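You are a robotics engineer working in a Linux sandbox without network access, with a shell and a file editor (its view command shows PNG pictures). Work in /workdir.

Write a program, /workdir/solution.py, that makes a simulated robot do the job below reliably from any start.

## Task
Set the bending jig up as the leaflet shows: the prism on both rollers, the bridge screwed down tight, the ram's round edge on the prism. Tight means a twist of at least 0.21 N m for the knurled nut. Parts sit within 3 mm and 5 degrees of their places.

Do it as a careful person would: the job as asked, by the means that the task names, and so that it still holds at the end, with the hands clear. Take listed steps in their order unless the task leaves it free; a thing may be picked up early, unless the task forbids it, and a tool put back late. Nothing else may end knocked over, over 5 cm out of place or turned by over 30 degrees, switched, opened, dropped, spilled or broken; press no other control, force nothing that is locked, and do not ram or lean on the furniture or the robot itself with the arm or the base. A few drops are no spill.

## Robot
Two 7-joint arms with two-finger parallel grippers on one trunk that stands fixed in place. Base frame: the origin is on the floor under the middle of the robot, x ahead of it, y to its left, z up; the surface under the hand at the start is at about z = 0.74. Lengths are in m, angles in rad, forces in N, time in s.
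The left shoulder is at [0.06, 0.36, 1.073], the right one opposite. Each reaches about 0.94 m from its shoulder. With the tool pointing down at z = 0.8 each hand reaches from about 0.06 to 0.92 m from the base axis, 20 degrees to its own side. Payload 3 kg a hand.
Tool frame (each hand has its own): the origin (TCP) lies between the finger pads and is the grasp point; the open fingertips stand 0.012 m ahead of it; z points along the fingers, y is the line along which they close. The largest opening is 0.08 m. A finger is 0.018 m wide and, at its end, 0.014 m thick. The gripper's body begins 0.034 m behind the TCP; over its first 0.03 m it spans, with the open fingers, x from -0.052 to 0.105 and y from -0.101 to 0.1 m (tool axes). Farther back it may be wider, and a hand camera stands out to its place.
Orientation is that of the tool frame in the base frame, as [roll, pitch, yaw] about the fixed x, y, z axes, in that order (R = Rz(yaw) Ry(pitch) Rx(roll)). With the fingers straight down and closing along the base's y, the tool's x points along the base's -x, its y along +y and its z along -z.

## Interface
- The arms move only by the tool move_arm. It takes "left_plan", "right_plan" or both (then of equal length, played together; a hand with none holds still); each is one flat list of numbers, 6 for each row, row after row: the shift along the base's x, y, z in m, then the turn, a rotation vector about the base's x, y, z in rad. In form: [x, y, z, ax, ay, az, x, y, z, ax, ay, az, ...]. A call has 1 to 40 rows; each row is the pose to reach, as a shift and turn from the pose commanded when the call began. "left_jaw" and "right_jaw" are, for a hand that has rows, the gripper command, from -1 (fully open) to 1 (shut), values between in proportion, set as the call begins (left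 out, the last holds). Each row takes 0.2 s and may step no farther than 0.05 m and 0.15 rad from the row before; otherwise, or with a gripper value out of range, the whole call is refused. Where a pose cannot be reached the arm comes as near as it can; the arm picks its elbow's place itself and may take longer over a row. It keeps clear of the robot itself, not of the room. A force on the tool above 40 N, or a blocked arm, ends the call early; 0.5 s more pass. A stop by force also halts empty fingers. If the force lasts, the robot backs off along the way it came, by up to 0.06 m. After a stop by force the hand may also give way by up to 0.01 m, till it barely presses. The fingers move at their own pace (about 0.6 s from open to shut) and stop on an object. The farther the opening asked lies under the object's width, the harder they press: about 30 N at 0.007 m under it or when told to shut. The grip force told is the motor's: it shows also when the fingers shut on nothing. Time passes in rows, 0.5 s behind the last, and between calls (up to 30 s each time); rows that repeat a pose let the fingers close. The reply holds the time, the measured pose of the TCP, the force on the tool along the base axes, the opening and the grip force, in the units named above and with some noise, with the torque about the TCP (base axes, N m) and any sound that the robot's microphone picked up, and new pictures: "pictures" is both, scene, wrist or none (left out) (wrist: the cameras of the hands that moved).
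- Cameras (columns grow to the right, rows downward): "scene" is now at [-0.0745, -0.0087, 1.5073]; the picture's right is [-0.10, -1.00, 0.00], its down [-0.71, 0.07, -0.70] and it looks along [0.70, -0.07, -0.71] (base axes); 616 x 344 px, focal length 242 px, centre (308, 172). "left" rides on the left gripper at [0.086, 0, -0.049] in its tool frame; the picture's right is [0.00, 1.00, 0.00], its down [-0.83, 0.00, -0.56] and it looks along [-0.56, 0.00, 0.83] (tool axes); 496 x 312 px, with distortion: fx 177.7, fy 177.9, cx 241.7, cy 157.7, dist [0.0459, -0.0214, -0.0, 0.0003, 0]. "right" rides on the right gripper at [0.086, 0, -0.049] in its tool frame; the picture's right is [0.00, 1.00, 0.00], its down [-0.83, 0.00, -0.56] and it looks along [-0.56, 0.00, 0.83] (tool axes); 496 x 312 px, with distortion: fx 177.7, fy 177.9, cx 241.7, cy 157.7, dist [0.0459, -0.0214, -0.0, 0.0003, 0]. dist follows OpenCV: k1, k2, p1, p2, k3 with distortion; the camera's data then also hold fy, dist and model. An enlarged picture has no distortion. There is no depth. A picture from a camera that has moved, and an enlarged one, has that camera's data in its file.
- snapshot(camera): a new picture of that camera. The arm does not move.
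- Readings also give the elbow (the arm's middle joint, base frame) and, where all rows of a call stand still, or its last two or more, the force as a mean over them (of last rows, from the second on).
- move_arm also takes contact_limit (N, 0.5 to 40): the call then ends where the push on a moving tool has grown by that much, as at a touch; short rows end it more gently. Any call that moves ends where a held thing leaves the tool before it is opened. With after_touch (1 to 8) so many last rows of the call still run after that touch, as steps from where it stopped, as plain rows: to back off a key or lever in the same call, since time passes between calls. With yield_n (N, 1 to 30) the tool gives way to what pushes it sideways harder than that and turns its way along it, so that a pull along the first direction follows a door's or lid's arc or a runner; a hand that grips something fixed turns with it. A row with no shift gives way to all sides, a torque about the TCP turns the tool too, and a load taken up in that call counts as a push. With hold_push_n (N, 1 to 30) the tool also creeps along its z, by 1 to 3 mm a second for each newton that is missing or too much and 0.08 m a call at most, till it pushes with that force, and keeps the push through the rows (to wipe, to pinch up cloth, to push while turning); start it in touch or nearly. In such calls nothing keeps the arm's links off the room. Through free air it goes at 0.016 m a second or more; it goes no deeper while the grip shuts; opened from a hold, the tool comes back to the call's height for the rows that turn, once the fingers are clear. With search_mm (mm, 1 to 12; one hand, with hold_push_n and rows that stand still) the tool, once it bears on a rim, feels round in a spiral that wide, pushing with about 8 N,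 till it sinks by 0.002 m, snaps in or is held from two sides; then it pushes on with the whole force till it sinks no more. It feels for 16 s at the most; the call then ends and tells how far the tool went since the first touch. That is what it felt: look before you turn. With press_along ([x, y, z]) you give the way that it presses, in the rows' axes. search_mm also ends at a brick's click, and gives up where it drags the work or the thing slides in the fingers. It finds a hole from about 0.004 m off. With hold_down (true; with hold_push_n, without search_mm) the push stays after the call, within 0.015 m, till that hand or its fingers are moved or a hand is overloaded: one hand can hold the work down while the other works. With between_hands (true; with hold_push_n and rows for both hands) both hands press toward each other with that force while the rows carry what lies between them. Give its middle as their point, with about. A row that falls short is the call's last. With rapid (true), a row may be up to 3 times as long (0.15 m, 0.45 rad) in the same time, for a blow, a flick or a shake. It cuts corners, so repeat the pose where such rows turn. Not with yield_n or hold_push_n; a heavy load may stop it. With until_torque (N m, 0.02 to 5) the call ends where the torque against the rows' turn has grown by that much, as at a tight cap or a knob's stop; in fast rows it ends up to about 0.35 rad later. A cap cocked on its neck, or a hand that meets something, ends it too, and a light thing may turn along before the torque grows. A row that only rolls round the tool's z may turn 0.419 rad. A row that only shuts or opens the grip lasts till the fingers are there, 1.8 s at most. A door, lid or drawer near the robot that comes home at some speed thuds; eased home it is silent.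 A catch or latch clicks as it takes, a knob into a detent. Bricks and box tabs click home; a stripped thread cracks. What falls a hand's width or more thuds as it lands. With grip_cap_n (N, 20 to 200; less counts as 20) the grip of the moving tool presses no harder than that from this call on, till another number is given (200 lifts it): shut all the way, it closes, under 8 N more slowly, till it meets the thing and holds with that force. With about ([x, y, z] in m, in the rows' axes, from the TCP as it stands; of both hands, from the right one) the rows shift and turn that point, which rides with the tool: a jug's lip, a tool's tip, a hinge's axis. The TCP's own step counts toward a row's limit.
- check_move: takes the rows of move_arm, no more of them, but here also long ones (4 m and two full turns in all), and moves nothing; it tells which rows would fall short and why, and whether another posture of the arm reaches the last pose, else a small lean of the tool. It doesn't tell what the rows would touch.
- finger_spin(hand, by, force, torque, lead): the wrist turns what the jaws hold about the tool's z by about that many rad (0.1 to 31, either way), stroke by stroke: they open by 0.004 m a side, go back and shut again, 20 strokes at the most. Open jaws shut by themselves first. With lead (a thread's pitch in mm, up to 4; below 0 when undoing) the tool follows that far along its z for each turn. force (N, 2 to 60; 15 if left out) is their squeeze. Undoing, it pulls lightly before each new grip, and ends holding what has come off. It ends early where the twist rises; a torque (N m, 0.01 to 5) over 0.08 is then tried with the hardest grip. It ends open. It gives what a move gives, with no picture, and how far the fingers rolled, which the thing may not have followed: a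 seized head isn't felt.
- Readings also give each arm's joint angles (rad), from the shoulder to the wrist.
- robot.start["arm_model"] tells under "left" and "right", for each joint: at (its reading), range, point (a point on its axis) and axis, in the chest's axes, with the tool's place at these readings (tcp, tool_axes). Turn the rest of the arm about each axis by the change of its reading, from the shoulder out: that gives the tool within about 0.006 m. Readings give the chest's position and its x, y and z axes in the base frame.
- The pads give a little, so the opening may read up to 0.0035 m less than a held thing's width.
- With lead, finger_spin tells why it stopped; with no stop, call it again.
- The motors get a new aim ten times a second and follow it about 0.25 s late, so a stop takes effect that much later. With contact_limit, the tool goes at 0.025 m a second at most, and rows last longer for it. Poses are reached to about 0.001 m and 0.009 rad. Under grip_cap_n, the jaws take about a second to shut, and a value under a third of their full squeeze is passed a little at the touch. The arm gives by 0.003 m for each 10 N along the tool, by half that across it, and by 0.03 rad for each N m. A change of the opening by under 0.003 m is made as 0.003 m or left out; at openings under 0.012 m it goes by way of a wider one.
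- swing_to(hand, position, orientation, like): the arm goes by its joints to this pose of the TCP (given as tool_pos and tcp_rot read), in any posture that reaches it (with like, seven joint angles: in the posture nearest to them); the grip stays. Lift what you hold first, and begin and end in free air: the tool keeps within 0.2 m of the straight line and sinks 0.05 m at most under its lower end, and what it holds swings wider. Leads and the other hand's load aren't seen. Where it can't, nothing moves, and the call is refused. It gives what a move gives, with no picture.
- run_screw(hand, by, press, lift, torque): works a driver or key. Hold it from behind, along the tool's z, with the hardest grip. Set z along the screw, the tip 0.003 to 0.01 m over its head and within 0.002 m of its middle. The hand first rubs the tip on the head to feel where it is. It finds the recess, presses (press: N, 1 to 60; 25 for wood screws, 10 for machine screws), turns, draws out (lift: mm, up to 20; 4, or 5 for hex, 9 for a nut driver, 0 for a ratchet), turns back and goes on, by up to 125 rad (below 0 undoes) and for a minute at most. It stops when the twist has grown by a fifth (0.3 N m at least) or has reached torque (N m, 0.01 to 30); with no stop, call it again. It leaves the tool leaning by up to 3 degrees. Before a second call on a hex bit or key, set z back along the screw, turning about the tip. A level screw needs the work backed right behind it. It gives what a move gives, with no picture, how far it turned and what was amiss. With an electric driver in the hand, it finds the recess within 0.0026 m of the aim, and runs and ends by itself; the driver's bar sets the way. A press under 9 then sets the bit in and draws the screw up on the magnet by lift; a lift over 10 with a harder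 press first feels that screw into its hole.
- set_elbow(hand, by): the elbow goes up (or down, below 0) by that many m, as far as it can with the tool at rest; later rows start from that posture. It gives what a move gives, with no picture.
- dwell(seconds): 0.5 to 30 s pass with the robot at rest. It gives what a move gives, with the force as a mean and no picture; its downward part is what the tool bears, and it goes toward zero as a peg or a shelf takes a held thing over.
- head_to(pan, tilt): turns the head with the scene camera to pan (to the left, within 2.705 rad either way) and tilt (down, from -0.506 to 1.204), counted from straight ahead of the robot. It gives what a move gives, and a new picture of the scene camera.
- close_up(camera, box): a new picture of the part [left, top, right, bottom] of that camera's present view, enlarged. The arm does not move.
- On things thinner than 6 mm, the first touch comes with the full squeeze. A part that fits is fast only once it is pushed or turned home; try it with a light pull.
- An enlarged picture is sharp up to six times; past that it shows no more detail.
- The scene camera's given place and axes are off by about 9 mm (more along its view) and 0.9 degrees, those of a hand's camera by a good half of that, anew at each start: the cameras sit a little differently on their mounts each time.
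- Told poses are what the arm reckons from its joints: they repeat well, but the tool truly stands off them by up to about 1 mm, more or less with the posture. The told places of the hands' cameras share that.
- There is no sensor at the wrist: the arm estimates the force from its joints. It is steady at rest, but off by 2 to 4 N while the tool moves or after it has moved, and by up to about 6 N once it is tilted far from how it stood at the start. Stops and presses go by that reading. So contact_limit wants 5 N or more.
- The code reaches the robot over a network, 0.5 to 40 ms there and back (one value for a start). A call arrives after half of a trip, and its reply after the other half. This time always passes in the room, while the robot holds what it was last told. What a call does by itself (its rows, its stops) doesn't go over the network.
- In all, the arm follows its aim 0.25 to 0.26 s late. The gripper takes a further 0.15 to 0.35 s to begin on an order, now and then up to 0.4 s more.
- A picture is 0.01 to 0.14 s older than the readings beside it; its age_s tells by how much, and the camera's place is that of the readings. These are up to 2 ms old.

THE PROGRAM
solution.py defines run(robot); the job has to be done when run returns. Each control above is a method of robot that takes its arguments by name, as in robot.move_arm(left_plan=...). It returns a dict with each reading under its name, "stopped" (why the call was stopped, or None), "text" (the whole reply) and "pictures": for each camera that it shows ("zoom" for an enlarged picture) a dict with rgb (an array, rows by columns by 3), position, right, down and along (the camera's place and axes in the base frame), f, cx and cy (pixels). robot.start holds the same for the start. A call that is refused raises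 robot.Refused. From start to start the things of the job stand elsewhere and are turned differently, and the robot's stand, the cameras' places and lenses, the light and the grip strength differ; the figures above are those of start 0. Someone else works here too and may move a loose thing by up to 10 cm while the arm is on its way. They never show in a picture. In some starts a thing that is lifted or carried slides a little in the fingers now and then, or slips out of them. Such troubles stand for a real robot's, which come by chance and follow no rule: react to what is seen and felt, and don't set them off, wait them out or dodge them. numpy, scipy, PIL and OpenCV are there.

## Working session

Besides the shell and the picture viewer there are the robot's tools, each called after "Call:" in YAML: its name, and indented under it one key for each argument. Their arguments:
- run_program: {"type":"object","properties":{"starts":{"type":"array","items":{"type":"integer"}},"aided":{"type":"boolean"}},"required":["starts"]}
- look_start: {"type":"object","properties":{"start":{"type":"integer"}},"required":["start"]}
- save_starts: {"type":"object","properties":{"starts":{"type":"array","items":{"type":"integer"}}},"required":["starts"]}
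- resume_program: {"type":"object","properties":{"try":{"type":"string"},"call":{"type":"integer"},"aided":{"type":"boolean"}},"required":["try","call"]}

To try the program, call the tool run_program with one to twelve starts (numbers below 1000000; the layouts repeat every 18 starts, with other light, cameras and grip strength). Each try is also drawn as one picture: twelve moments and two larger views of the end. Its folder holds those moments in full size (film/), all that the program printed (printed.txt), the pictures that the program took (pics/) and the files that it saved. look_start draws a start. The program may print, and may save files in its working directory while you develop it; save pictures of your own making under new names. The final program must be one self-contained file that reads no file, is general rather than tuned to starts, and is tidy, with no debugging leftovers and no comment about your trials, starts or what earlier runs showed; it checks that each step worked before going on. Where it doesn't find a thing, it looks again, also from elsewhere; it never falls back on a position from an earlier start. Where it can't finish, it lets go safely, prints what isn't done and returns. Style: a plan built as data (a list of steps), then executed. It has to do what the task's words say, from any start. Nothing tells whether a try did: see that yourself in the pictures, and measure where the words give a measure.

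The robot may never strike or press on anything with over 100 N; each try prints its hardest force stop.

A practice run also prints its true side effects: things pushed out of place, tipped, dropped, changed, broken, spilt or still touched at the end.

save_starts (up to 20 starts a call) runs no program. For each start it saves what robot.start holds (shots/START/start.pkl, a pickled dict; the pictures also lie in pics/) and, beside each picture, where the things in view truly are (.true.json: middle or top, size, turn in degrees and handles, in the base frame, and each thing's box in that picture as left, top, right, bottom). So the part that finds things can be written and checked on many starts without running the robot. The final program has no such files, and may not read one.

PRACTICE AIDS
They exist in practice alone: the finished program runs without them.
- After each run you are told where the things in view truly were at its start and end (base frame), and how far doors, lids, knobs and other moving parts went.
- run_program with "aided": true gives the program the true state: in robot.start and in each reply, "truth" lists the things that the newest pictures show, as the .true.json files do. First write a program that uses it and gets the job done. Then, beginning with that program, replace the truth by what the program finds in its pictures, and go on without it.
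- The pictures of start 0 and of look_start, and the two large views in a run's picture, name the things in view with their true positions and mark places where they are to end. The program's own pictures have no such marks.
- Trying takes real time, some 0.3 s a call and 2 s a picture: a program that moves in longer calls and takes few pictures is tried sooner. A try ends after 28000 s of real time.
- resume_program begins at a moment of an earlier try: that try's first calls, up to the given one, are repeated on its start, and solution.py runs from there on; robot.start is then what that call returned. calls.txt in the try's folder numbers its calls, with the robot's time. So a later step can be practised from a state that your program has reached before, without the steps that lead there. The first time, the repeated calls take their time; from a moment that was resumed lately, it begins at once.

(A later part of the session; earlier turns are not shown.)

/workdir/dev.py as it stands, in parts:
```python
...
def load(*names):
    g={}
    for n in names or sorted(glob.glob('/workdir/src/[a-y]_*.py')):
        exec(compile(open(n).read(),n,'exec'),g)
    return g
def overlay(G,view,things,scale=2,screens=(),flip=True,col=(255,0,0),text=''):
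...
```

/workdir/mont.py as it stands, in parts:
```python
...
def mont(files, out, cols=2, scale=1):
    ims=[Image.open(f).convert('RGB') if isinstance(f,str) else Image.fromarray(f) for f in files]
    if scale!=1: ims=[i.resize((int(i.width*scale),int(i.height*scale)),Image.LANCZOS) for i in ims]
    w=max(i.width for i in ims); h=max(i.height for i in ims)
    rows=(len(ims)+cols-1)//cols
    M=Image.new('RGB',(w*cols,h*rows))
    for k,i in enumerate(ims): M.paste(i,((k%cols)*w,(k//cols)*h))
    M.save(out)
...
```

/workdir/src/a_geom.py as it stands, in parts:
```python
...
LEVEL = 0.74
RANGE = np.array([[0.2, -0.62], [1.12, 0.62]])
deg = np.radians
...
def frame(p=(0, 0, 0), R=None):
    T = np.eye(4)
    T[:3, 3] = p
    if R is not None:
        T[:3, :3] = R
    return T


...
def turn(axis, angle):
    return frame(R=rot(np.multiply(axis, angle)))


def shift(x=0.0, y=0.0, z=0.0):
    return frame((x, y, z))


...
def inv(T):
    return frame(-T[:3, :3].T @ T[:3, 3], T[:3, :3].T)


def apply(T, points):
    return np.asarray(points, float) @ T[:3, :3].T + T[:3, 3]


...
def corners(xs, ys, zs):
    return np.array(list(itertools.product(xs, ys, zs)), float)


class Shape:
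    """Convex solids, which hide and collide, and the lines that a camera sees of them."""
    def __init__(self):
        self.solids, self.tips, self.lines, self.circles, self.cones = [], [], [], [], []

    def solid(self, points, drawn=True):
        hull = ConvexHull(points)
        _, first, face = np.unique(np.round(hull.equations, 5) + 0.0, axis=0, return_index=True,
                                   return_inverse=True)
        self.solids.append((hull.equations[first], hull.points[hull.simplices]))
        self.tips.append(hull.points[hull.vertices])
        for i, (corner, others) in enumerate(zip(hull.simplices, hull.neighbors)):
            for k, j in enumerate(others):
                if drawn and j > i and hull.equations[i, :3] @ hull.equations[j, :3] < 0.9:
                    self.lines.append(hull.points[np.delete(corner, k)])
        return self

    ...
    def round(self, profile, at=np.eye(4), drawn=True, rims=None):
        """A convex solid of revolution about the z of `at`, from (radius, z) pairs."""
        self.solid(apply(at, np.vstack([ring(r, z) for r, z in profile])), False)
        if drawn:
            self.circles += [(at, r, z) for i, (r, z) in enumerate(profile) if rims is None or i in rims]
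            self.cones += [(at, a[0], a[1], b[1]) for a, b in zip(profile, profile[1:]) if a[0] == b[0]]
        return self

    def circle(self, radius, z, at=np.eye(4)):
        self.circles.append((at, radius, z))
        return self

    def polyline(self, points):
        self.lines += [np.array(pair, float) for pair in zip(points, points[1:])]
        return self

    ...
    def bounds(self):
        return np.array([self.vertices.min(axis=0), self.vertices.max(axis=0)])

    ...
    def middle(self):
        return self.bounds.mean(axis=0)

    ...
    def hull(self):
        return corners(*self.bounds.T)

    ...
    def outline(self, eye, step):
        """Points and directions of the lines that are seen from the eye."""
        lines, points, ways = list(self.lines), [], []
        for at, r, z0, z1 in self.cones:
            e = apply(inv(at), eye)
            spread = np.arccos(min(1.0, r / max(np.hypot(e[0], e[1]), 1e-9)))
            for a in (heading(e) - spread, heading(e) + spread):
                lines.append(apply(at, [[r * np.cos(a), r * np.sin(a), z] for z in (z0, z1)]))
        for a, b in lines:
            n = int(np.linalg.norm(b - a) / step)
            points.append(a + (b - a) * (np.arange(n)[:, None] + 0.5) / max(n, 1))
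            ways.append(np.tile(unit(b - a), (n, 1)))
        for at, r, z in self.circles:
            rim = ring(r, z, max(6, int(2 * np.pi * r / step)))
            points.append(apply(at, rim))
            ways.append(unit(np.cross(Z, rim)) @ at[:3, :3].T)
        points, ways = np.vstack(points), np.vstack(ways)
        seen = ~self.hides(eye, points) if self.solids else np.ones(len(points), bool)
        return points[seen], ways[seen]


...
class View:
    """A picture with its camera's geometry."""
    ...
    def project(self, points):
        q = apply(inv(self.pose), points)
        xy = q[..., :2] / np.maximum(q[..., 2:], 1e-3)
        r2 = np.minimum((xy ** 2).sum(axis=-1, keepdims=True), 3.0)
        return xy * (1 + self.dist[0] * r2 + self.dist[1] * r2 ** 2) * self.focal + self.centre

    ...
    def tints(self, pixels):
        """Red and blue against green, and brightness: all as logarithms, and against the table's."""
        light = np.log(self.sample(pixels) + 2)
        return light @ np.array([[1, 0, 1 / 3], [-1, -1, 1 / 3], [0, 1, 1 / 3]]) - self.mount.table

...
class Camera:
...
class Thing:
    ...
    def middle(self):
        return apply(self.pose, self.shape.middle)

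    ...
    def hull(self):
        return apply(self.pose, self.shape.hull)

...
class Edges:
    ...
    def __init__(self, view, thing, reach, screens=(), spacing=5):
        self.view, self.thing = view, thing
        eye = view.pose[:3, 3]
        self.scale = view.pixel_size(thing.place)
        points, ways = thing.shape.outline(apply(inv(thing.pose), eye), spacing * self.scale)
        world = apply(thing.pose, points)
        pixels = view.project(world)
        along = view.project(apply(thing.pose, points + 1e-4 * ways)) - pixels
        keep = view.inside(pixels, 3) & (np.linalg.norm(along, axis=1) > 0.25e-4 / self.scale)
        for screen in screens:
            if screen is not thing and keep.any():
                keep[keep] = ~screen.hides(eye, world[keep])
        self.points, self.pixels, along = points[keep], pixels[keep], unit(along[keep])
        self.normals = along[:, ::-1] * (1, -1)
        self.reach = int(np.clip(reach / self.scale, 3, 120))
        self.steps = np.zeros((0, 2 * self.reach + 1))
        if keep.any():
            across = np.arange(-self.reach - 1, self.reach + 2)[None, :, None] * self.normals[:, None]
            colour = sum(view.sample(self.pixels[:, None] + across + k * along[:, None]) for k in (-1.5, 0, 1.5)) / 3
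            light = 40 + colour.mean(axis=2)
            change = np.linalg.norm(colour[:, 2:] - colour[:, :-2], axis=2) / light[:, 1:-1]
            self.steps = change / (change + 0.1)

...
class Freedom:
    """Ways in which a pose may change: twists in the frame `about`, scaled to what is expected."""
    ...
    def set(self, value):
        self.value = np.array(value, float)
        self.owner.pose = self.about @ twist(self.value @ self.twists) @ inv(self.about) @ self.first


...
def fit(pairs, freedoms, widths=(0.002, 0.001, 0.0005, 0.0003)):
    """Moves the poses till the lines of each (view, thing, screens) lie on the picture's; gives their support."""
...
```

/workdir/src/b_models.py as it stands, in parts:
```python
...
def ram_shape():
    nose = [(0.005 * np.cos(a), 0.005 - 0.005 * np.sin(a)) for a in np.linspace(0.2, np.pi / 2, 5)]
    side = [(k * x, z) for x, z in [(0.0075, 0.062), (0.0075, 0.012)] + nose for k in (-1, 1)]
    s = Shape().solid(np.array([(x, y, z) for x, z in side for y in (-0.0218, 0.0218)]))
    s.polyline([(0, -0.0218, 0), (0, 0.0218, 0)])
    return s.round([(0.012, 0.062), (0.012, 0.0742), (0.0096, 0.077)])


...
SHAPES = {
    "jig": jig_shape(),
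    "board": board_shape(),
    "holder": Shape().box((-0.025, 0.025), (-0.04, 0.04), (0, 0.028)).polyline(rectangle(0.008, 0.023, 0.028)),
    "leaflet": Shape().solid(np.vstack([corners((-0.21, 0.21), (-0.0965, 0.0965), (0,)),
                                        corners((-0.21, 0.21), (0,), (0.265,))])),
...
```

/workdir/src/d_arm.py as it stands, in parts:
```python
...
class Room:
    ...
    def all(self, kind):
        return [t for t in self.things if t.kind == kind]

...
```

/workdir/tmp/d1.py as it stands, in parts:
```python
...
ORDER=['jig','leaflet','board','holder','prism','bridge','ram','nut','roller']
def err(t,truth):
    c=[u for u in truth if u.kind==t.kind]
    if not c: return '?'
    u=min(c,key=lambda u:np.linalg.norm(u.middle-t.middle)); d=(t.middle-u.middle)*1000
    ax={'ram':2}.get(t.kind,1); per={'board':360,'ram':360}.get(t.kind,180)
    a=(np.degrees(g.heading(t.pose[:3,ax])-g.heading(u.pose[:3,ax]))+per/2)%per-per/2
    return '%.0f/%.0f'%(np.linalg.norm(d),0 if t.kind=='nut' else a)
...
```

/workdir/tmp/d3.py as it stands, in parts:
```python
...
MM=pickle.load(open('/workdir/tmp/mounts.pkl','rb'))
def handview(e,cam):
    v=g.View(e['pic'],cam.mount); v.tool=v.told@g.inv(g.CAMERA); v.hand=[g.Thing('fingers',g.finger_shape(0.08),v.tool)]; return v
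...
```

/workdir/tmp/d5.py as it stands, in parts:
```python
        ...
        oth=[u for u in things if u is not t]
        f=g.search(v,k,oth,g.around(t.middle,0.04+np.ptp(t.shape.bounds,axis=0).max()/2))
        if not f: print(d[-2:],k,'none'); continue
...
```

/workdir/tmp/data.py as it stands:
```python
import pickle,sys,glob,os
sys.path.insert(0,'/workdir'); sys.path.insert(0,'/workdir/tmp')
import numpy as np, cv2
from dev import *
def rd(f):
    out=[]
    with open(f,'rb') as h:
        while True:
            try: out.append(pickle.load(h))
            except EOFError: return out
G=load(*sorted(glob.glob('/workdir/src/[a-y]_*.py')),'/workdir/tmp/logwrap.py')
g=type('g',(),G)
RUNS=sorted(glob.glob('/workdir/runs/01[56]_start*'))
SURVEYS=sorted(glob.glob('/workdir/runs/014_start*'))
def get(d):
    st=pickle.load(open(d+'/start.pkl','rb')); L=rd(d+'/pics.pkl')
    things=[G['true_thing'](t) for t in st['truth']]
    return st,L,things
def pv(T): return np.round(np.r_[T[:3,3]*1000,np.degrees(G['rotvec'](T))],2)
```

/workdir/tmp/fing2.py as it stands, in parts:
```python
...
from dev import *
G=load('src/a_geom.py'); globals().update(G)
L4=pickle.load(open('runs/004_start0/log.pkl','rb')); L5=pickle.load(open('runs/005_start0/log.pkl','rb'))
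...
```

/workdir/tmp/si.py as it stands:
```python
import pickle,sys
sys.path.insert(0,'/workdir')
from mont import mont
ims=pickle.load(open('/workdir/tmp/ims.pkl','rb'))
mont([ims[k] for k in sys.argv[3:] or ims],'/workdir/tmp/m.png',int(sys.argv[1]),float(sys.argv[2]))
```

View /workdir/tmp/m.png

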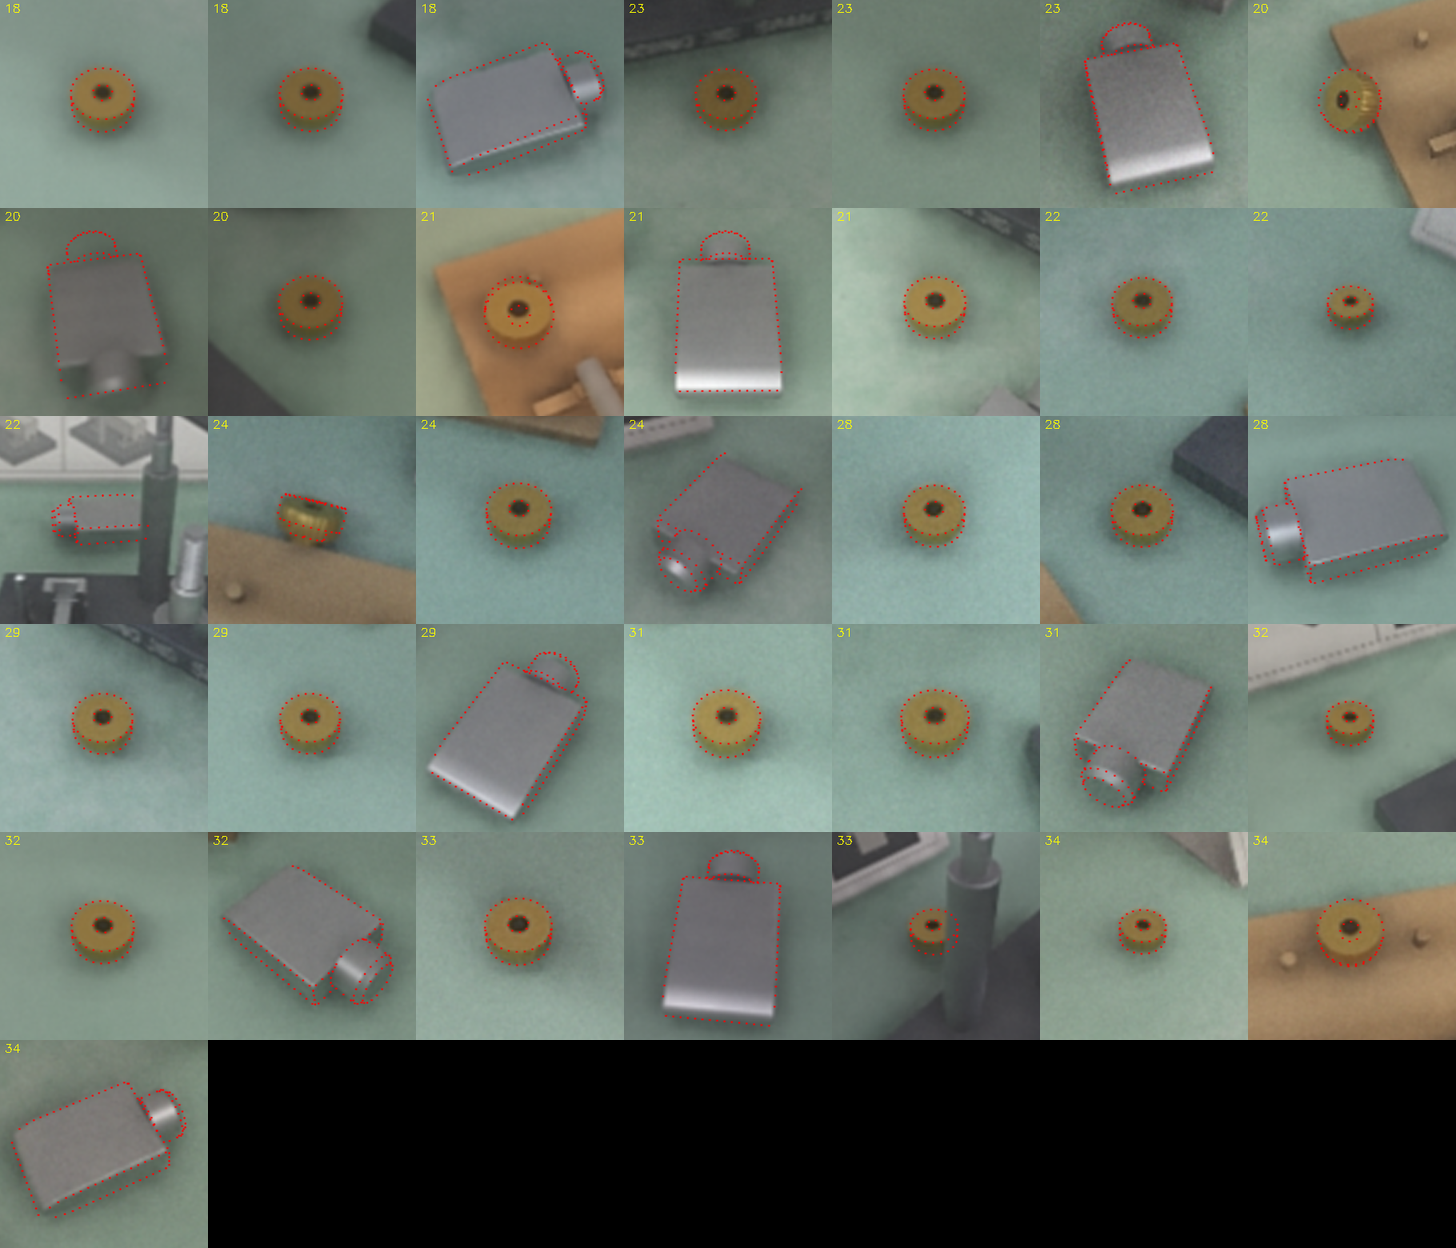

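```bash
cd /workdir && python3 - <<'E'
s=open('src/a_geom.py').read()
s=s.replace("self.solids, self.tips, self.lines, self.circles, self.cones = [], [], [], [], []","self.solids, self.tips, self.lines, self.seams, self.circles, self.cones = [], [], [], [], [], []")
s=s.replace('''                if drawn and j > i and hull.equations[i, :3] @ hull.equations[j, :3] < 0.9:
                    self.lines.append(hull.points[np.delete(corner, k)])
''','''                ends, normals = hull.points[np.delete(corner, k)], hull.equations[[i, j], :3]
                if drawn and j > i and normals[0] @ normals[1] < 0.8:
                    self.lines.append(ends)
                elif drawn and j > i and normals[0] @ normals[1] < 0.999:
                    self.seams.append((ends, normals))
''')
s=s.replace("        lines, points, ways = list(self.lines), [], []\n","        lines, points, ways = list(self.lines), [], []\n        lines += [ends for ends, normals in self.seams if np.prod(normals @ (eye - ends[0])) < 0]\n")
s=s.replace("        for screen in screens:\n            if screen is not thing","        if thing.kind == \"ram\":\n            keep &= world[:, 2] > LEVEL + 0.008  # steel mirrors the table, so its lowest lines don't show\n        for screen in screens:\n            if screen is not thing")
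open('src/a_geom.py','w').write(s)
s=open('src/b_models.py').read()
s=s.replace("    s.polyline([(0, -0.0218, 0), (0, 0.0218, 0)])\n","")
open('src/b_models.py','w').write(s)
E
cat > src/c_find.py <<'E'


# ---------------------------------------------------------------- finding things

TINTS = {"table": (0, 0, -0.1), "grey": (0.135, 0.075, -0.1), "dark": (0.115, 0.1, -0.7),
         "wood": (0.31, -0.18, -0.35), "brass": (0.28, -0.42, -0.4), "blue": (-0.1, 0.29, -0.5)}
COLOURS = {"jig": {"dark"}, "leaflet": set(TINTS) - {"table"}, "board": {"wood"}, "holder": {"wood"},
           "prism": {"grey"}, "bridge": {"blue"}, "nut": {"brass"}, "ram": {"grey", "dark"},
           "roller": {"grey", "dark"}, "fingers": {"grey", "dark"}}
ON_TABLE, LOOSE = (0.005, 0.005, 0, 0, 0, 0.15), (0.003, 0.003, 0.003, 0.25, 0.25, 0.25)
WIDE, FINE = (0.004, 0.003, 0.002, 0.001, 0.0007), (0.001, 0.0005, 0.0003)


def lying(kind, pose=np.eye(4)):
    """The pose moved so that the thing's middle is over the origin and its lowest point at zero."""
    shape = SHAPES[kind]
    return shift(*-apply(pose, shape.middle)[:2], -apply(pose, shape.vertices)[:, 2].min()) @ pose


# The ways in which each thing rests on a level top, and the turn about the vertical after which it looks the same.
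LIES = {kind: [(lying(kind), np.pi)] for kind in SHAPES}
LIES["board"] = [(lying("board"), 2 * np.pi)]
LIES["nut"] = [(lying("nut"), 0.0)] + [(lying("nut", turn(Y, deg(a))), 2 * np.pi) for a in (25, 50)]
LIES["ram"] = [(lying("ram", turn(Y, deg(84.5))), 2 * np.pi)]


def around(point, reach):
    return np.array([point[:2] - reach, point[:2] + reach])


class Chart:
    """A view's colours laid out on a level plane."""

    def __init__(self, view, z, area, step):
        self.eye, self.z, self.low, self.step = view.pose[:3, 3], z, area[0], step
        x, y = np.meshgrid(*(np.arange(a, b, step) for a, b in area.T))
        self.points = np.dstack([x, y, np.full_like(x, z)])
        pixels = view.project(self.points)
        self.seen = view.inside(pixels, 1)
        off = (view.tints(pixels)[:, :, None] - np.array(list(TINTS.values()))) / (0.05, 0.05, 0.22)
        likely = np.exp(-0.5 * np.minimum((off ** 2).sum(axis=-1), 100))
        self.shares = dict(zip(TINTS, np.moveaxis(likely / likely.sum(axis=-1, keepdims=True), -1, 0) * self.seen))

    def cover(self, thing, floor, ceiling, low, size):
        """The cells that a thing covers as seen from the eye, counting what of it lies between two heights."""
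        mask = np.zeros(size, np.float32)
        for tips in thing.shape.tips:
            p = apply(thing.pose, tips)
            if p[:, 2].max() > floor:
                drop = self.eye[2] - np.clip(p[:, 2:], floor, min(ceiling, self.eye[2] - 0.005))
                flat = self.eye[:2] + (p[:, :2] - self.eye[:2]) * (self.eye[2] - self.z) / drop
                cells = np.clip((flat - low) / self.step, -3e4, 3e4)
                cv2.fillConvexPoly(mask, cv2.convexHull(np.int32(cells * 16)), 1, shift=4)
        return mask

    def template(self, thing, low, size):
        """Weights that give one for the thing's colour all within its silhouette and none on the rim round it."""
        bottom = thing.hull[:, 2].min()
        floor = thing.middle[2] if thing.kind in ("ram", "roller") else bottom
        inside = self.cover(thing, floor, bottom + 0.042 if thing.kind in ("jig", "leaflet") else np.inf, low, size)
        rim = cv2.dilate(inside, np.ones((9, 9))) - inside
        return inside / max(inside.sum(), 1) - rim / max(rim.sum(), 1)

    def evidence(self, kind, screens):
        """How surely each cell has the colour of a kind, and the same with the hidden cells left open."""
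        share, hidden = sum(self.shares[colour] for colour in COLOURS[kind]), ~self.seen
        for screen in screens:
            covered = cv2.dilate(self.cover(screen, self.z, np.inf, self.low, share.shape), np.ones((3, 3))) > 0
            hidden |= covered
            if COLOURS[kind] & (COLOURS[screen.kind] | ({"grey"} if screen.kind == "jig" else set())):
                share = share * ~covered
        return np.float32(share), np.float32(np.maximum(share, 0.4 * hidden))


def cell_size(thing):
    return np.clip(np.sqrt(np.sort(np.ptp(thing.shape.bounds, axis=0))[1:].prod()) / 24, 0.0012, 0.005)


def table_top(view):
    """The low and high corners of the table's top, within the arms' range."""
    chart = Chart(view, LEVEL, RANGE, 0.008)
    green = cv2.morphologyEx(np.uint8(chart.shares["table"] > 0.5), cv2.MORPH_OPEN, np.ones((7, 7)))
    return np.percentile(chart.points[green > 0][:, :2], [2, 98], axis=0)


def matches(view, kind, lie, period, area, screens):
    """Poses of a thing on the table whose silhouette fits the view's colours."""
    thing = Thing(kind, SHAPES[kind], shift(z=LEVEL) @ lie)
    span, step = np.ptp(thing.hull, axis=0), cell_size(thing)
    chart = Chart(view, min(thing.middle[2], LEVEL + 0.02), area, step)
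    share, evidence = chart.evidence(kind, screens)
    half = int((0.55 * np.hypot(*span[:2]) + min(span[2], 0.04)) / step) + 5
    play, found = int(0.4 * span[:2].max() / step) + 2, []
    padded = cv2.copyMakeBorder(evidence, *[half + play] * 4, cv2.BORDER_CONSTANT, value=0.4)
    mass = cv2.GaussianBlur(share, (0, 0), 0.3 * np.sqrt(span[0] * span[1]) / step)
    for _ in range(5):
        _, peak, _, (i, j) = cv2.minMaxLoc(mass)
        if peak < 0.15:
            break
        cv2.circle(mass, (i, j), int(0.6 * span[:2].max() / step), 0, -1)
        seed, window, row = chart.points[j, i, :2], padded[j:, i:][:2 * (half + play) + 1, :2 * (half + play) + 1], []
        for yaw in np.arange(0, max(period, 0.01), np.pi / 24):
            pose = shift(*seed) @ turn(Z, yaw) @ thing.pose
            template = chart.template(thing.at(pose), seed - half * step, (2 * half + 1,) * 2)
            _, score, _, at = cv2.minMaxLoc(cv2.matchTemplate(window, template, cv2.TM_CCORR))
            row.append((score, thing.at(shift(*(np.array(at) - play) * step) @ pose)))
        peaks = [m for k, m in enumerate(row) if m[0] >= max(0.25, *(row[(k + d) % len(row)][0] for d in range(-2, 3)))]
        found += [match for _, match in sorted(peaks, key=lambda m: -m[0])[:4]]
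    return found


def likeness(view, thing, others):
    """How well the colours in and round a thing's silhouette bear it out, up to one."""
    area = around(thing.middle, 0.6 * np.linalg.norm(np.ptp(thing.shape.bounds, axis=0)) + 0.03)
    chart = Chart(view, min(thing.middle[2], thing.hull[:, 2].min() + 0.02), area, cell_size(thing))
    evidence = chart.evidence(thing.kind, others + view.hand)[1]
    return float((chart.template(thing, chart.low, evidence.shape) * evidence).sum())


def settle(thing, eye, others):
    """Moves a small thing along the line of sight, from the table up to the board or the jig if it lies over one."""
    way = eye - thing.middle
    for other in others:
        height = {("nut", "board"): 0.0078, ("roller", "board"): 0.0157, ("nut", "jig"): 0.016}.get(
            (thing.kind, other.kind))
        if height:
            pose = shift(*way * height / way[2]) @ thing.pose
            if (np.abs(apply(inv(other.pose), thing.at(pose).middle)) < other.shape.bounds[1])[:2].all():
                thing.pose = pose


def refine(thing, views, others, spread, starts=1, about=None, widths=(0.003, 0.0015, 0.0007)):
    """Fits a thing to the views from some starts within the spread; gives its support in each."""
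    freedom, results = Freedom(thing, spread, frame(thing.middle) if about is None else about), []
    pairs = [(view, thing, others + view.hand) for view in views]
    for k, start in enumerate(np.random.default_rng(0).uniform(-1, 1, (starts, len(freedom.value)))):
        freedom.set(start * (k > 0))
        support = fit(pairs, [freedom], widths)
        results.append((np.mean(support) - 0.004 * freedom.value @ freedom.value, freedom.value, support))
    _, value, support = max(results, key=lambda r: r[0])
    freedom.set(value)
    return support


def search(view, kind, others, area, guesses=()):
    """The things of a kind that a view shows in an area, each with a merit up to two, the likeliest first."""
    found, tries = [], [(0, guess.at(guess.pose)) for guess in guesses]
    for k, (lie, period) in enumerate(LIES[kind]):
        for thing in matches(view, kind, lie, period, area, others + view.hand):
            settle(thing, view.pose[:3, 3], others)
            tries.append((0.08 * (k > 0), thing))
    for doubt, thing in tries:
        support = refine(thing, [view], others, LOOSE if doubt else ON_TABLE)[0]
        found.append((support + likeness(view, thing, others) - doubt, thing))
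    found.sort(key=lambda m: -m[0])
    size = np.ptp(SHAPES[kind].bounds, axis=0).max()
    return [(merit, t) for k, (merit, t) in enumerate(found)
            if all(np.linalg.norm(t.middle - u.middle) > 0.6 * size for _, u in found[:k])]


def calibrate(views, jig, others, fixed):
    """Finds how a camera sits, and unless it is fixed where the jig stands, from views of it; gives their support."""
    sightings = []
    for view in views:
        for _, seen in search(view, "jig", others, around(jig.place, 0.17))[:1]:
            seen.pose = seen.pose @ turn(Z, np.pi * (seen.pose[:3, 0] @ jig.pose[:3, 0] < 0))
            if refine(seen, [view], others, (0.006, 0.006, 0.012, 0.015, 0.015, 0.08), 8, widths=WIDE)[0] > 0.55:
                sightings.append((view, view.project(seen.hull) / view.focal))
    if not sightings:
        return [0.0]
    freedoms = [Freedom(views[0].mount, (0.004, 0.004, 0.008, 0.008, 0.008, 0.008)),
                Freedom(jig, np.multiply((0.02, 0.02, 0, 0, 0, 0.05), 0.01 if fixed else 1))]

    def misses(value):
        freedoms[0].set(value[:6])
        freedoms[1].set(value[6:])
        return np.concatenate([value] + [(v.project(jig.hull) / v.focal - p).ravel() / 0.003 for v, p in sightings])

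    misses(least_squares(misses, np.zeros(9), loss="soft_l1").x)
    pairs = [(view, jig, others + view.hand) for view in views]
    pads = [(view, part, ()) for view in views for part in view.hand]
    fit(pairs, freedoms, WIDE[-3:])
    return fit(pairs + pads, freedoms, (0.002, 0.0015) + FINE)[:len(pairs)]
E
cd tmp && sed -i 's/f=g.search(v,k,oth,g.around(t.middle,0.04+np.ptp(t.shape.bounds,axis=0).max()\/2))/f=g.search(v,k,oth,g.around(t.middle,0.04+np.ptp(t.shape.bounds,axis=0).max()\/2),[t])/' d5.py && (OMP_NUM_THREADS=1 python3 d1.py 1 > d1.out &  OMP_NUM_THREADS=1 python3 d5.py prism roller; wait) ; cat d1.out; OMP_NUM_THREADS=1 python3 d5.py ram nut;  python3 si.py 9 0.6
```

```text
roller 18:1.58,0.71,[-1 -1  0]-1 | 18:1.52,0.74,[-2 -1  0]-1 | 23:1.69,0.84,[-1  0  0]-1 | 23:1.65,0.80,[-1  0  0]-1 | 20:1.59,0.75,[-1 -1  0]-0 | 20:1.54,0.73,[-2 -1  0]1 | 21:1.58,0.84,[0 2 1]-2 | 21:1.58,0.59,[1 1 0]-0 | 22:1.73,0.91,[-1 -1  0]1 | 22:1.66,0.83,[ 2 -1  0]0 | 24:1.68,0.82,[3 1 0]-0 | 24:1.58,0.76,[1 1 0]-2 | 28:1.66,0.91,[ 0 -1  0]0 | 28:1.58,0.74,[ 0 -1  0]1 | 29:1.71,0.89,[ 3 -1  0]-1 | 29:1.80,0.90,[-1  0  0]-0 | 31:1.76,0.88,[0 0 0]-0 | 31:1.68,0.79,[1 0 0]1 | 32:1.74,0.90,[-2  0  0]1 | 32:1.60,0.88,[ 2 -1  0]0 | 33:1.76,0.86,[-1 -1  0]0 | 33:1.60,0.76,[-1 -2  0]2 | 34:1.74,0.88,[-3  1  0]-0 | 34:1.74,0.85,[-1  0  0]-1
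prism 18:1.91,0.99,[-1  0  0]0 | 23:1.85,0.95,[1 0 0]-0 | 20:1.80,0.91,[-2  1  0]0 | 21:1.74,0.89,[0 0 0]0 | 22:1.79,0.90,[-1  0  0]1 | 24:1.83,0.94,[0 0 0]1 | 28:1.88,0.94,[-1  0  0]0 | 29:1.33,0.94,[ 0 -1  0]1 | 31:1.76,0.89,[-1  0  0]0 | 32:1.80,0.90,[-1  0  0]-0 | 33:1.84,0.91,[-1 -1  0]0 | 34:1.73,0.85,[-5 -1  0]-1
18 [ 33 -60 110  59] | pri 1.87:2/0 (0.87) | ram 1.62:3/4 (0.82) | nut 1.69:1/0 1.62:1/0 | rol 1.65:2/-4 1.50:2/-4 (0.64)
23 [ 33 -60 110  59] | pri 1.81:0/1 (0.77) | ram 1.86:2/-1 (0.73) | nut 1.61:1/0 1.56:1/0 | rol 1.59:1/-3 1.52:2/-4 (0.55)
20 [ 26 -59 106  59] | pri 1.72:0/1 (0.55) | ram 1.53:0/-6 (0.77) | nut 1.65:2/0 1.41:12/0 | rol 1.75:1/0 1.70:1/0 (0.71)
21 [ 26 -60 105  58] | pri 1.66:1/1 (0.68) | ram 1.83:1/1 (0.95) | nut 1.81:2/0 1.68:1/0 | rol 1.68:2/-3 1.57:2/-3 (0.63)
22 [ 26 -59 106  59] | pri 1.84:0/0 (0.88) | ram 1.20:4/4 (0.90) | nut 1.68:1/0 1.65:1/0 | rol 1.67:1/1 1.67:1/1 (0.82)
24 [ 33 -60 110  55] | pri 1.81:1/1 (0.73) | ram 1.60:1/1 | nut 1.71:1/0 1.22:15/0 | rol 1.77:2/-2 1.74:3/-3 (0.83)
28 [ 28 -60 106  59] | pri 0.98:479/12 (0.80) | ram 0.62:629/-5 (0.58) | nut 1.66:1/0 1.65:1/0 (0.90) | rol 1.03:373/87 0.58:475/-77
29 [ 27 -60 106  59] | pri 1.46:2/1 (0.80) | ram 1.87:4/1 (0.72) | nut 1.68:1/0 1.61:1/0 | rol 1.67:2/-1 1.66:1/-1 (0.76)
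31 [ 29 -59 101  55] | pri 1.83:1/0 (0.83) | ram 1.61:1/-3 (0.86) | nut 1.70:1/0 1.65:1/0 | rol 1.65:2/-1 1.60:2/-1 (0.50)
32 [ 29 -60 110  59] | pri 1.80:0/-0 (0.80) | ram 1.67:1/4 (0.87) | nut 1.69:1/0 1.63:1/0 | rol 1.72:3/1 1.52:1/0 (0.57)
33 [ 29 -60 110  59] | pri 1.83:1/-0 (0.77) | ram 1.76:3/-1 (1.00) | nut 1.63:1/0 1.47:1/0 | rol 1.71:1/1 1.70:1/1 (0.65)
34 [ 29 -60 110  59] | pri 1.66:1/-1 (0.79) | ram 1.56:3/5 (0.85) | nut 1.63:4/0 1.42:1/0 | rol 1.76:1/-1 1.63:2/-1 (0.80)
19 [ 29 -59 110  59] | pri 1.59:4/0 (0.67) | ram 1.61:1/-2 | nut 1.64:1/0 1.63:1/0 | rol 1.86:1/1 1.70:1/1 (0.66)
25 [ 28 -59 106  59] | pri 1.80:0/0 (0.74) | ram 1.77:1/-2 (0.68) | nut 1.69:1/0 1.67:1/0 | rol 1.83:2/-1 1.69:1/-1 (0.43)
26 [ 29 -60 110  59] | pri 1.72:1/0 (0.69) | ram 1.68:2/1 (0.89) | nut 1.73:1/0 1.61:1/0 | rol 1.83:1/-1 1.65:1/-1 (0.55)
27 [ 29 -56 110  59] | pri 1.76:1/0 (0.92) | ram 1.83:2/0 (0.92) | nut 1.65:1/0 1.59:1/0 | rol 1.86:1/0 1.81:1/-0 (0.53)
30 [ 30 -59 110  59] | pri 1.83:0/1 (0.54) | ram 1.53:3/-3 | nut 1.68:1/0 1.62:1/0 | rol 1.64:1/2 1.64:1/2 (0.68)
35 [ 25 -60 101  57] | pri 1.81:0/-0 | ram 1.67:2/-1 (0.57) | nut 1.72:1/0 1.36:13/0 | rol 1.76:1/1 1.67:1/1 (0.98)
nut 18:1.69,0.94,[-2 -2  0] t1 | 18:1.76,1.00,[-1 -1  0] t0 | 23:1.67,0.93,[-1  0  0] t0 | 23:1.72,0.97,[-1  0  0] t1 | 20:1.50,0.85,[ 2  0 -2] t26 | 20:1.68,0.94,[-1  2  0] t0 | 21:1.83,0.97,[0 1 0] t0 | 21:1.71,0.97,[0 1 0] t0 | 22:1.70,0.97,[ 0 -1  0] t0 | 22:1.68,1.00,[ 0 -1  0] t1 | 24:1.22,0.79,[3 0 3] t54 | 24:1.73,0.97,[2 0 0] t1 | 28:1.75,0.97,[ 1 -1  0] t1 | 28:1.81,1.00,[0 0 0] t1 | 29:1.77,1.00,[1 0 0] t0 | 29:1.77,1.00,[1 0 0] t0 | 31:1.73,0.97,[ 1 -1  0] t1 | 31:1.75,0.97,[ 0 -1  0] t1 | 32:1.75,1.00,[-2  0  1] t1 | 32:1.79,1.00,[ 0 -1  0] t1 | 33:1.78,0.97,[ 0 -1  0] t0 | 33:1.47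,1.00,[-1  0  1] t1 | 34:1.69,1.00,[-3  1  1] t1 | 34:1.78,0.94,[-2  1  0] t0
ram 18:1.65,0.88,[-2  1  0]1 | 23:1.84,0.96,[-1  1  0]-1 | 20:1.54,0.69,[-2  1  0]0 | 21:1.73,0.92,[-1  1  0]0 | 22:1.07,0.52,[0 2 0]5 | 24:1.56,0.80,[-1  0  0]1 | 28:1.64,0.82,[-2  0  0]1 | 29:1.76,0.90,[-2  1  0]1 | 31:1.60,0.87,[-1  0  0]1 | 32:1.67,0.89,[-1  1  0]-0 | 33:1.84,0.98,[-1 -1  0]-0 | 34:1.65,0.86,[-2  2  0]0
```

View /workdir/tmp/m.png

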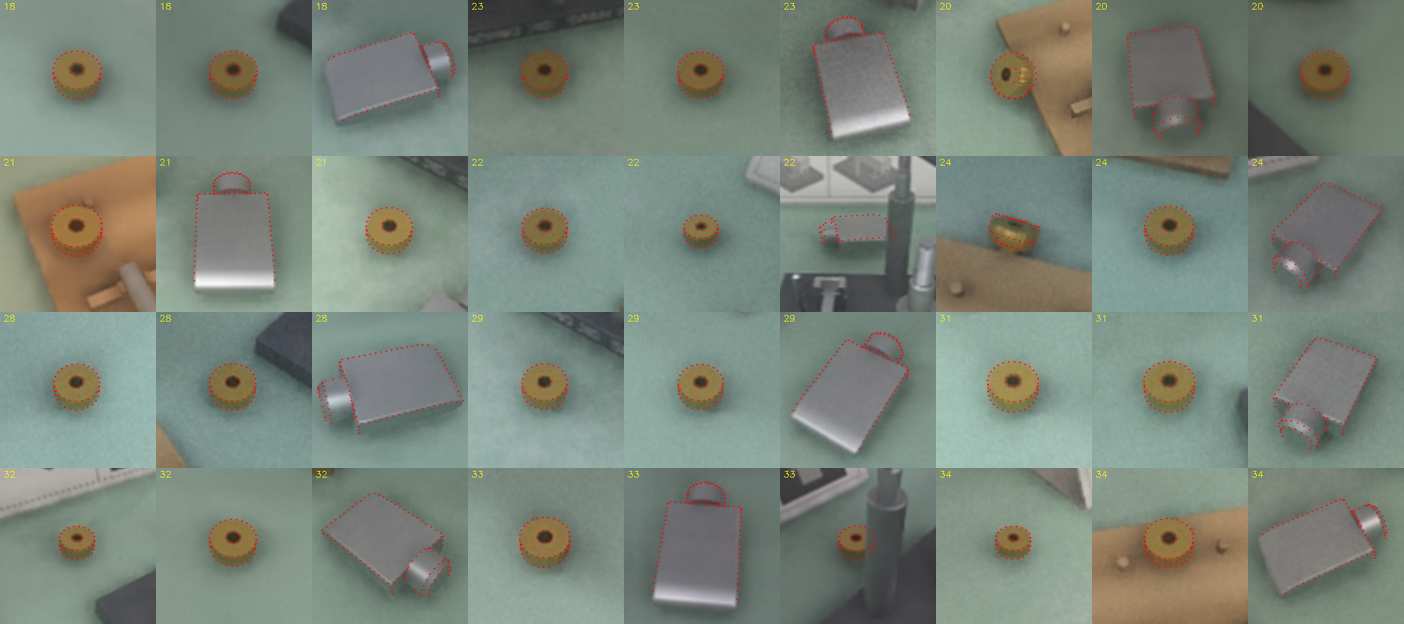

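```bash
cd /workdir/tmp && cat > d6.py <<'E'
from d3 import *
d=[r for r in RUNS if r.endswith('28')][0]
st,L,truth=get(d); R=type('R',(),dict(start=st)); cam=g.Camera(R,'scene'); cam.mount.pose=MM[d]['scene']
v=g.View([e for e in L if e['tag']=='survey'][0]['pic'],cam.mount); things=[]; area=g.table_top(v)
for k in ORDER[:4]:
    f=g.search(v,k,things,area); print(k,[(round(m,2),err(t,truth)) for m,t in f]); things.append(f[0][1])
for t in g.matches(v,'leaflet',*g.LIES['leaflet'][0],area,things[:1]): print(err(t,truth),round(g.likeness(v,t,things[:1]),2))
mont([overlay(G,v,things,1,flip=False)],'m.png',1,1)
E
OMP_NUM_THREADS=1 python3 d6.py
```

```text
jig [(1.54, '1/-0')]
leaflet [(1.05, '177/85')]
board [(1.73, '0/0'), (0.49, '580/-121')]
holder [(1.84, '0/-0'), (1.09, '516/76'), (1.06, '540/76')]
6/-4 0.46
176/86 0.38
5/-4 0.46
173/86 0.37
5/-4 0.46
175/-78 0.35
208/79 0.31
244/4 0.44
217/79 0.32
180/86 0.38
111/4 0.28
122/-48 0.21
```

View /workdir/tmp/m.png

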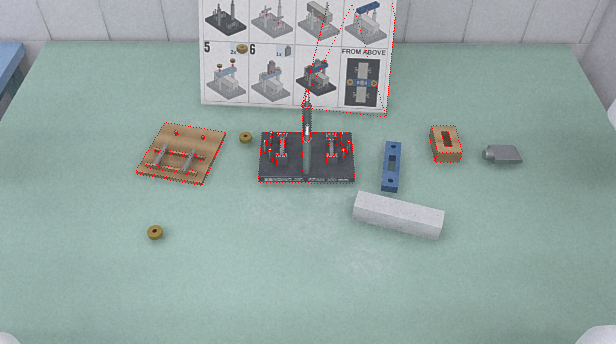

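```bash
cd /workdir && python3 - <<'E'
s=open('src/c_find.py').read()
a=s.index("# The ways in which each thing rests"); b=s.index("def around(")
s=s[:a]+'''# The ways in which each thing rests on a level top, each with the turns about the vertical that look different.
HALF_ROUND, ALL_ROUND = deg(np.arange(0, 180, 7.5)), deg(np.arange(0, 360, 7.5))
LIES = {kind: [(lying(kind), HALF_ROUND)] for kind in SHAPES}
LIES["leaflet"] = [(lying("leaflet"), deg(np.arange(45, 136, 3)))]
LIES["board"] = [(lying("board"), ALL_ROUND)]
LIES["nut"] = [(lying("nut"), [0.0])] + [(lying("nut", turn(Y, deg(a))), ALL_ROUND[::2]) for a in (25, 50)]
LIES["ram"] = [(lying("ram", turn(Y, deg(84.5))), ALL_ROUND)]


'''+s[b:]
s=s.replace("lie, period, area","lie, yaws, area").replace("for yaw in np.arange(0, max(period, 0.01), np.pi / 24):","for yaw in yaws:").replace("(lie, period)","(lie, yaws)")
s=s.replace("support = refine(thing, [view], others, LOOSE if doubt else ON_TABLE)[0]","support = refine(thing, [view], others, LOOSE if doubt else ON_TABLE, 3)[0]")
s=s.replace("        results.append((np.mean(support) - 0.004 * freedom.value @ freedom.value, freedom.value, support))\n","        results.append((np.mean(support) - 0.004 * freedom.value @ freedom.value, freedom.value, support))\n        if min(support) > 0.9 or (k == 0 and max(support) < 0.2):\n            break\n")
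open('src/c_find.py','w').write(s)
E
cd tmp && cat > d7.py <<'E'
from d3 import *
S=pickle.load(open('setup.pkl','rb')); ims=[]
def build(d): return g.Shape().solid(np.vstack([g.corners((-d.w,d.w),(-d.f,d.f),(d.z,)),g.corners((-d.w,d.w),(0,),(d.h,))]))
for d in RUNS:
    st,L,truth=get(d); R=type('R',(),dict(start=st)); cams={c:g.Camera(R,c) for c in('scene','left','right')}
    lf=[t for t in truth if t.kind=='leaflet']
    if not lf: continue
    for c in cams: cams[c].mount.pose=S[d][0][c][0]
    V=[handview(e,cams[e['cam']]) for e in L if e['tag']=='cal']+[cams['scene'].whole]
    ims+=[overlay(G,v,lf,1,screens=truth+v.hand) for v in (V[1],V[5])]
    t=lf[0].at(lf[0].pose); s=g.refine(t,V,truth[:-1],g.ON_TABLE,6); print(np.round(s,2),pv(g.inv(lf[0].pose)@t.pose))
mont(ims[:6],'m.png',3,1)
E
OMP_NUM_THREADS=1 python3 d7.py
```

```text
[0.69 0.77 0.72 0.76 0.71 0.84 0.79] [0.45 2.56 0.   0.   0.   0.68]
[0.75 0.66 0.47 1.   0.77 0.62 0.7 ] [-0.66  1.45  0.    0.    0.   -0.68]
[0.66 0.81 0.8  0.76 0.73 0.82 0.54] [-0.01  3.65  0.    0.    0.    0.21]
[0.75 0.76 0.74 0.66 0.62 0.77 0.69] [-0.79  2.46  0.    0.    0.    0.07]
```

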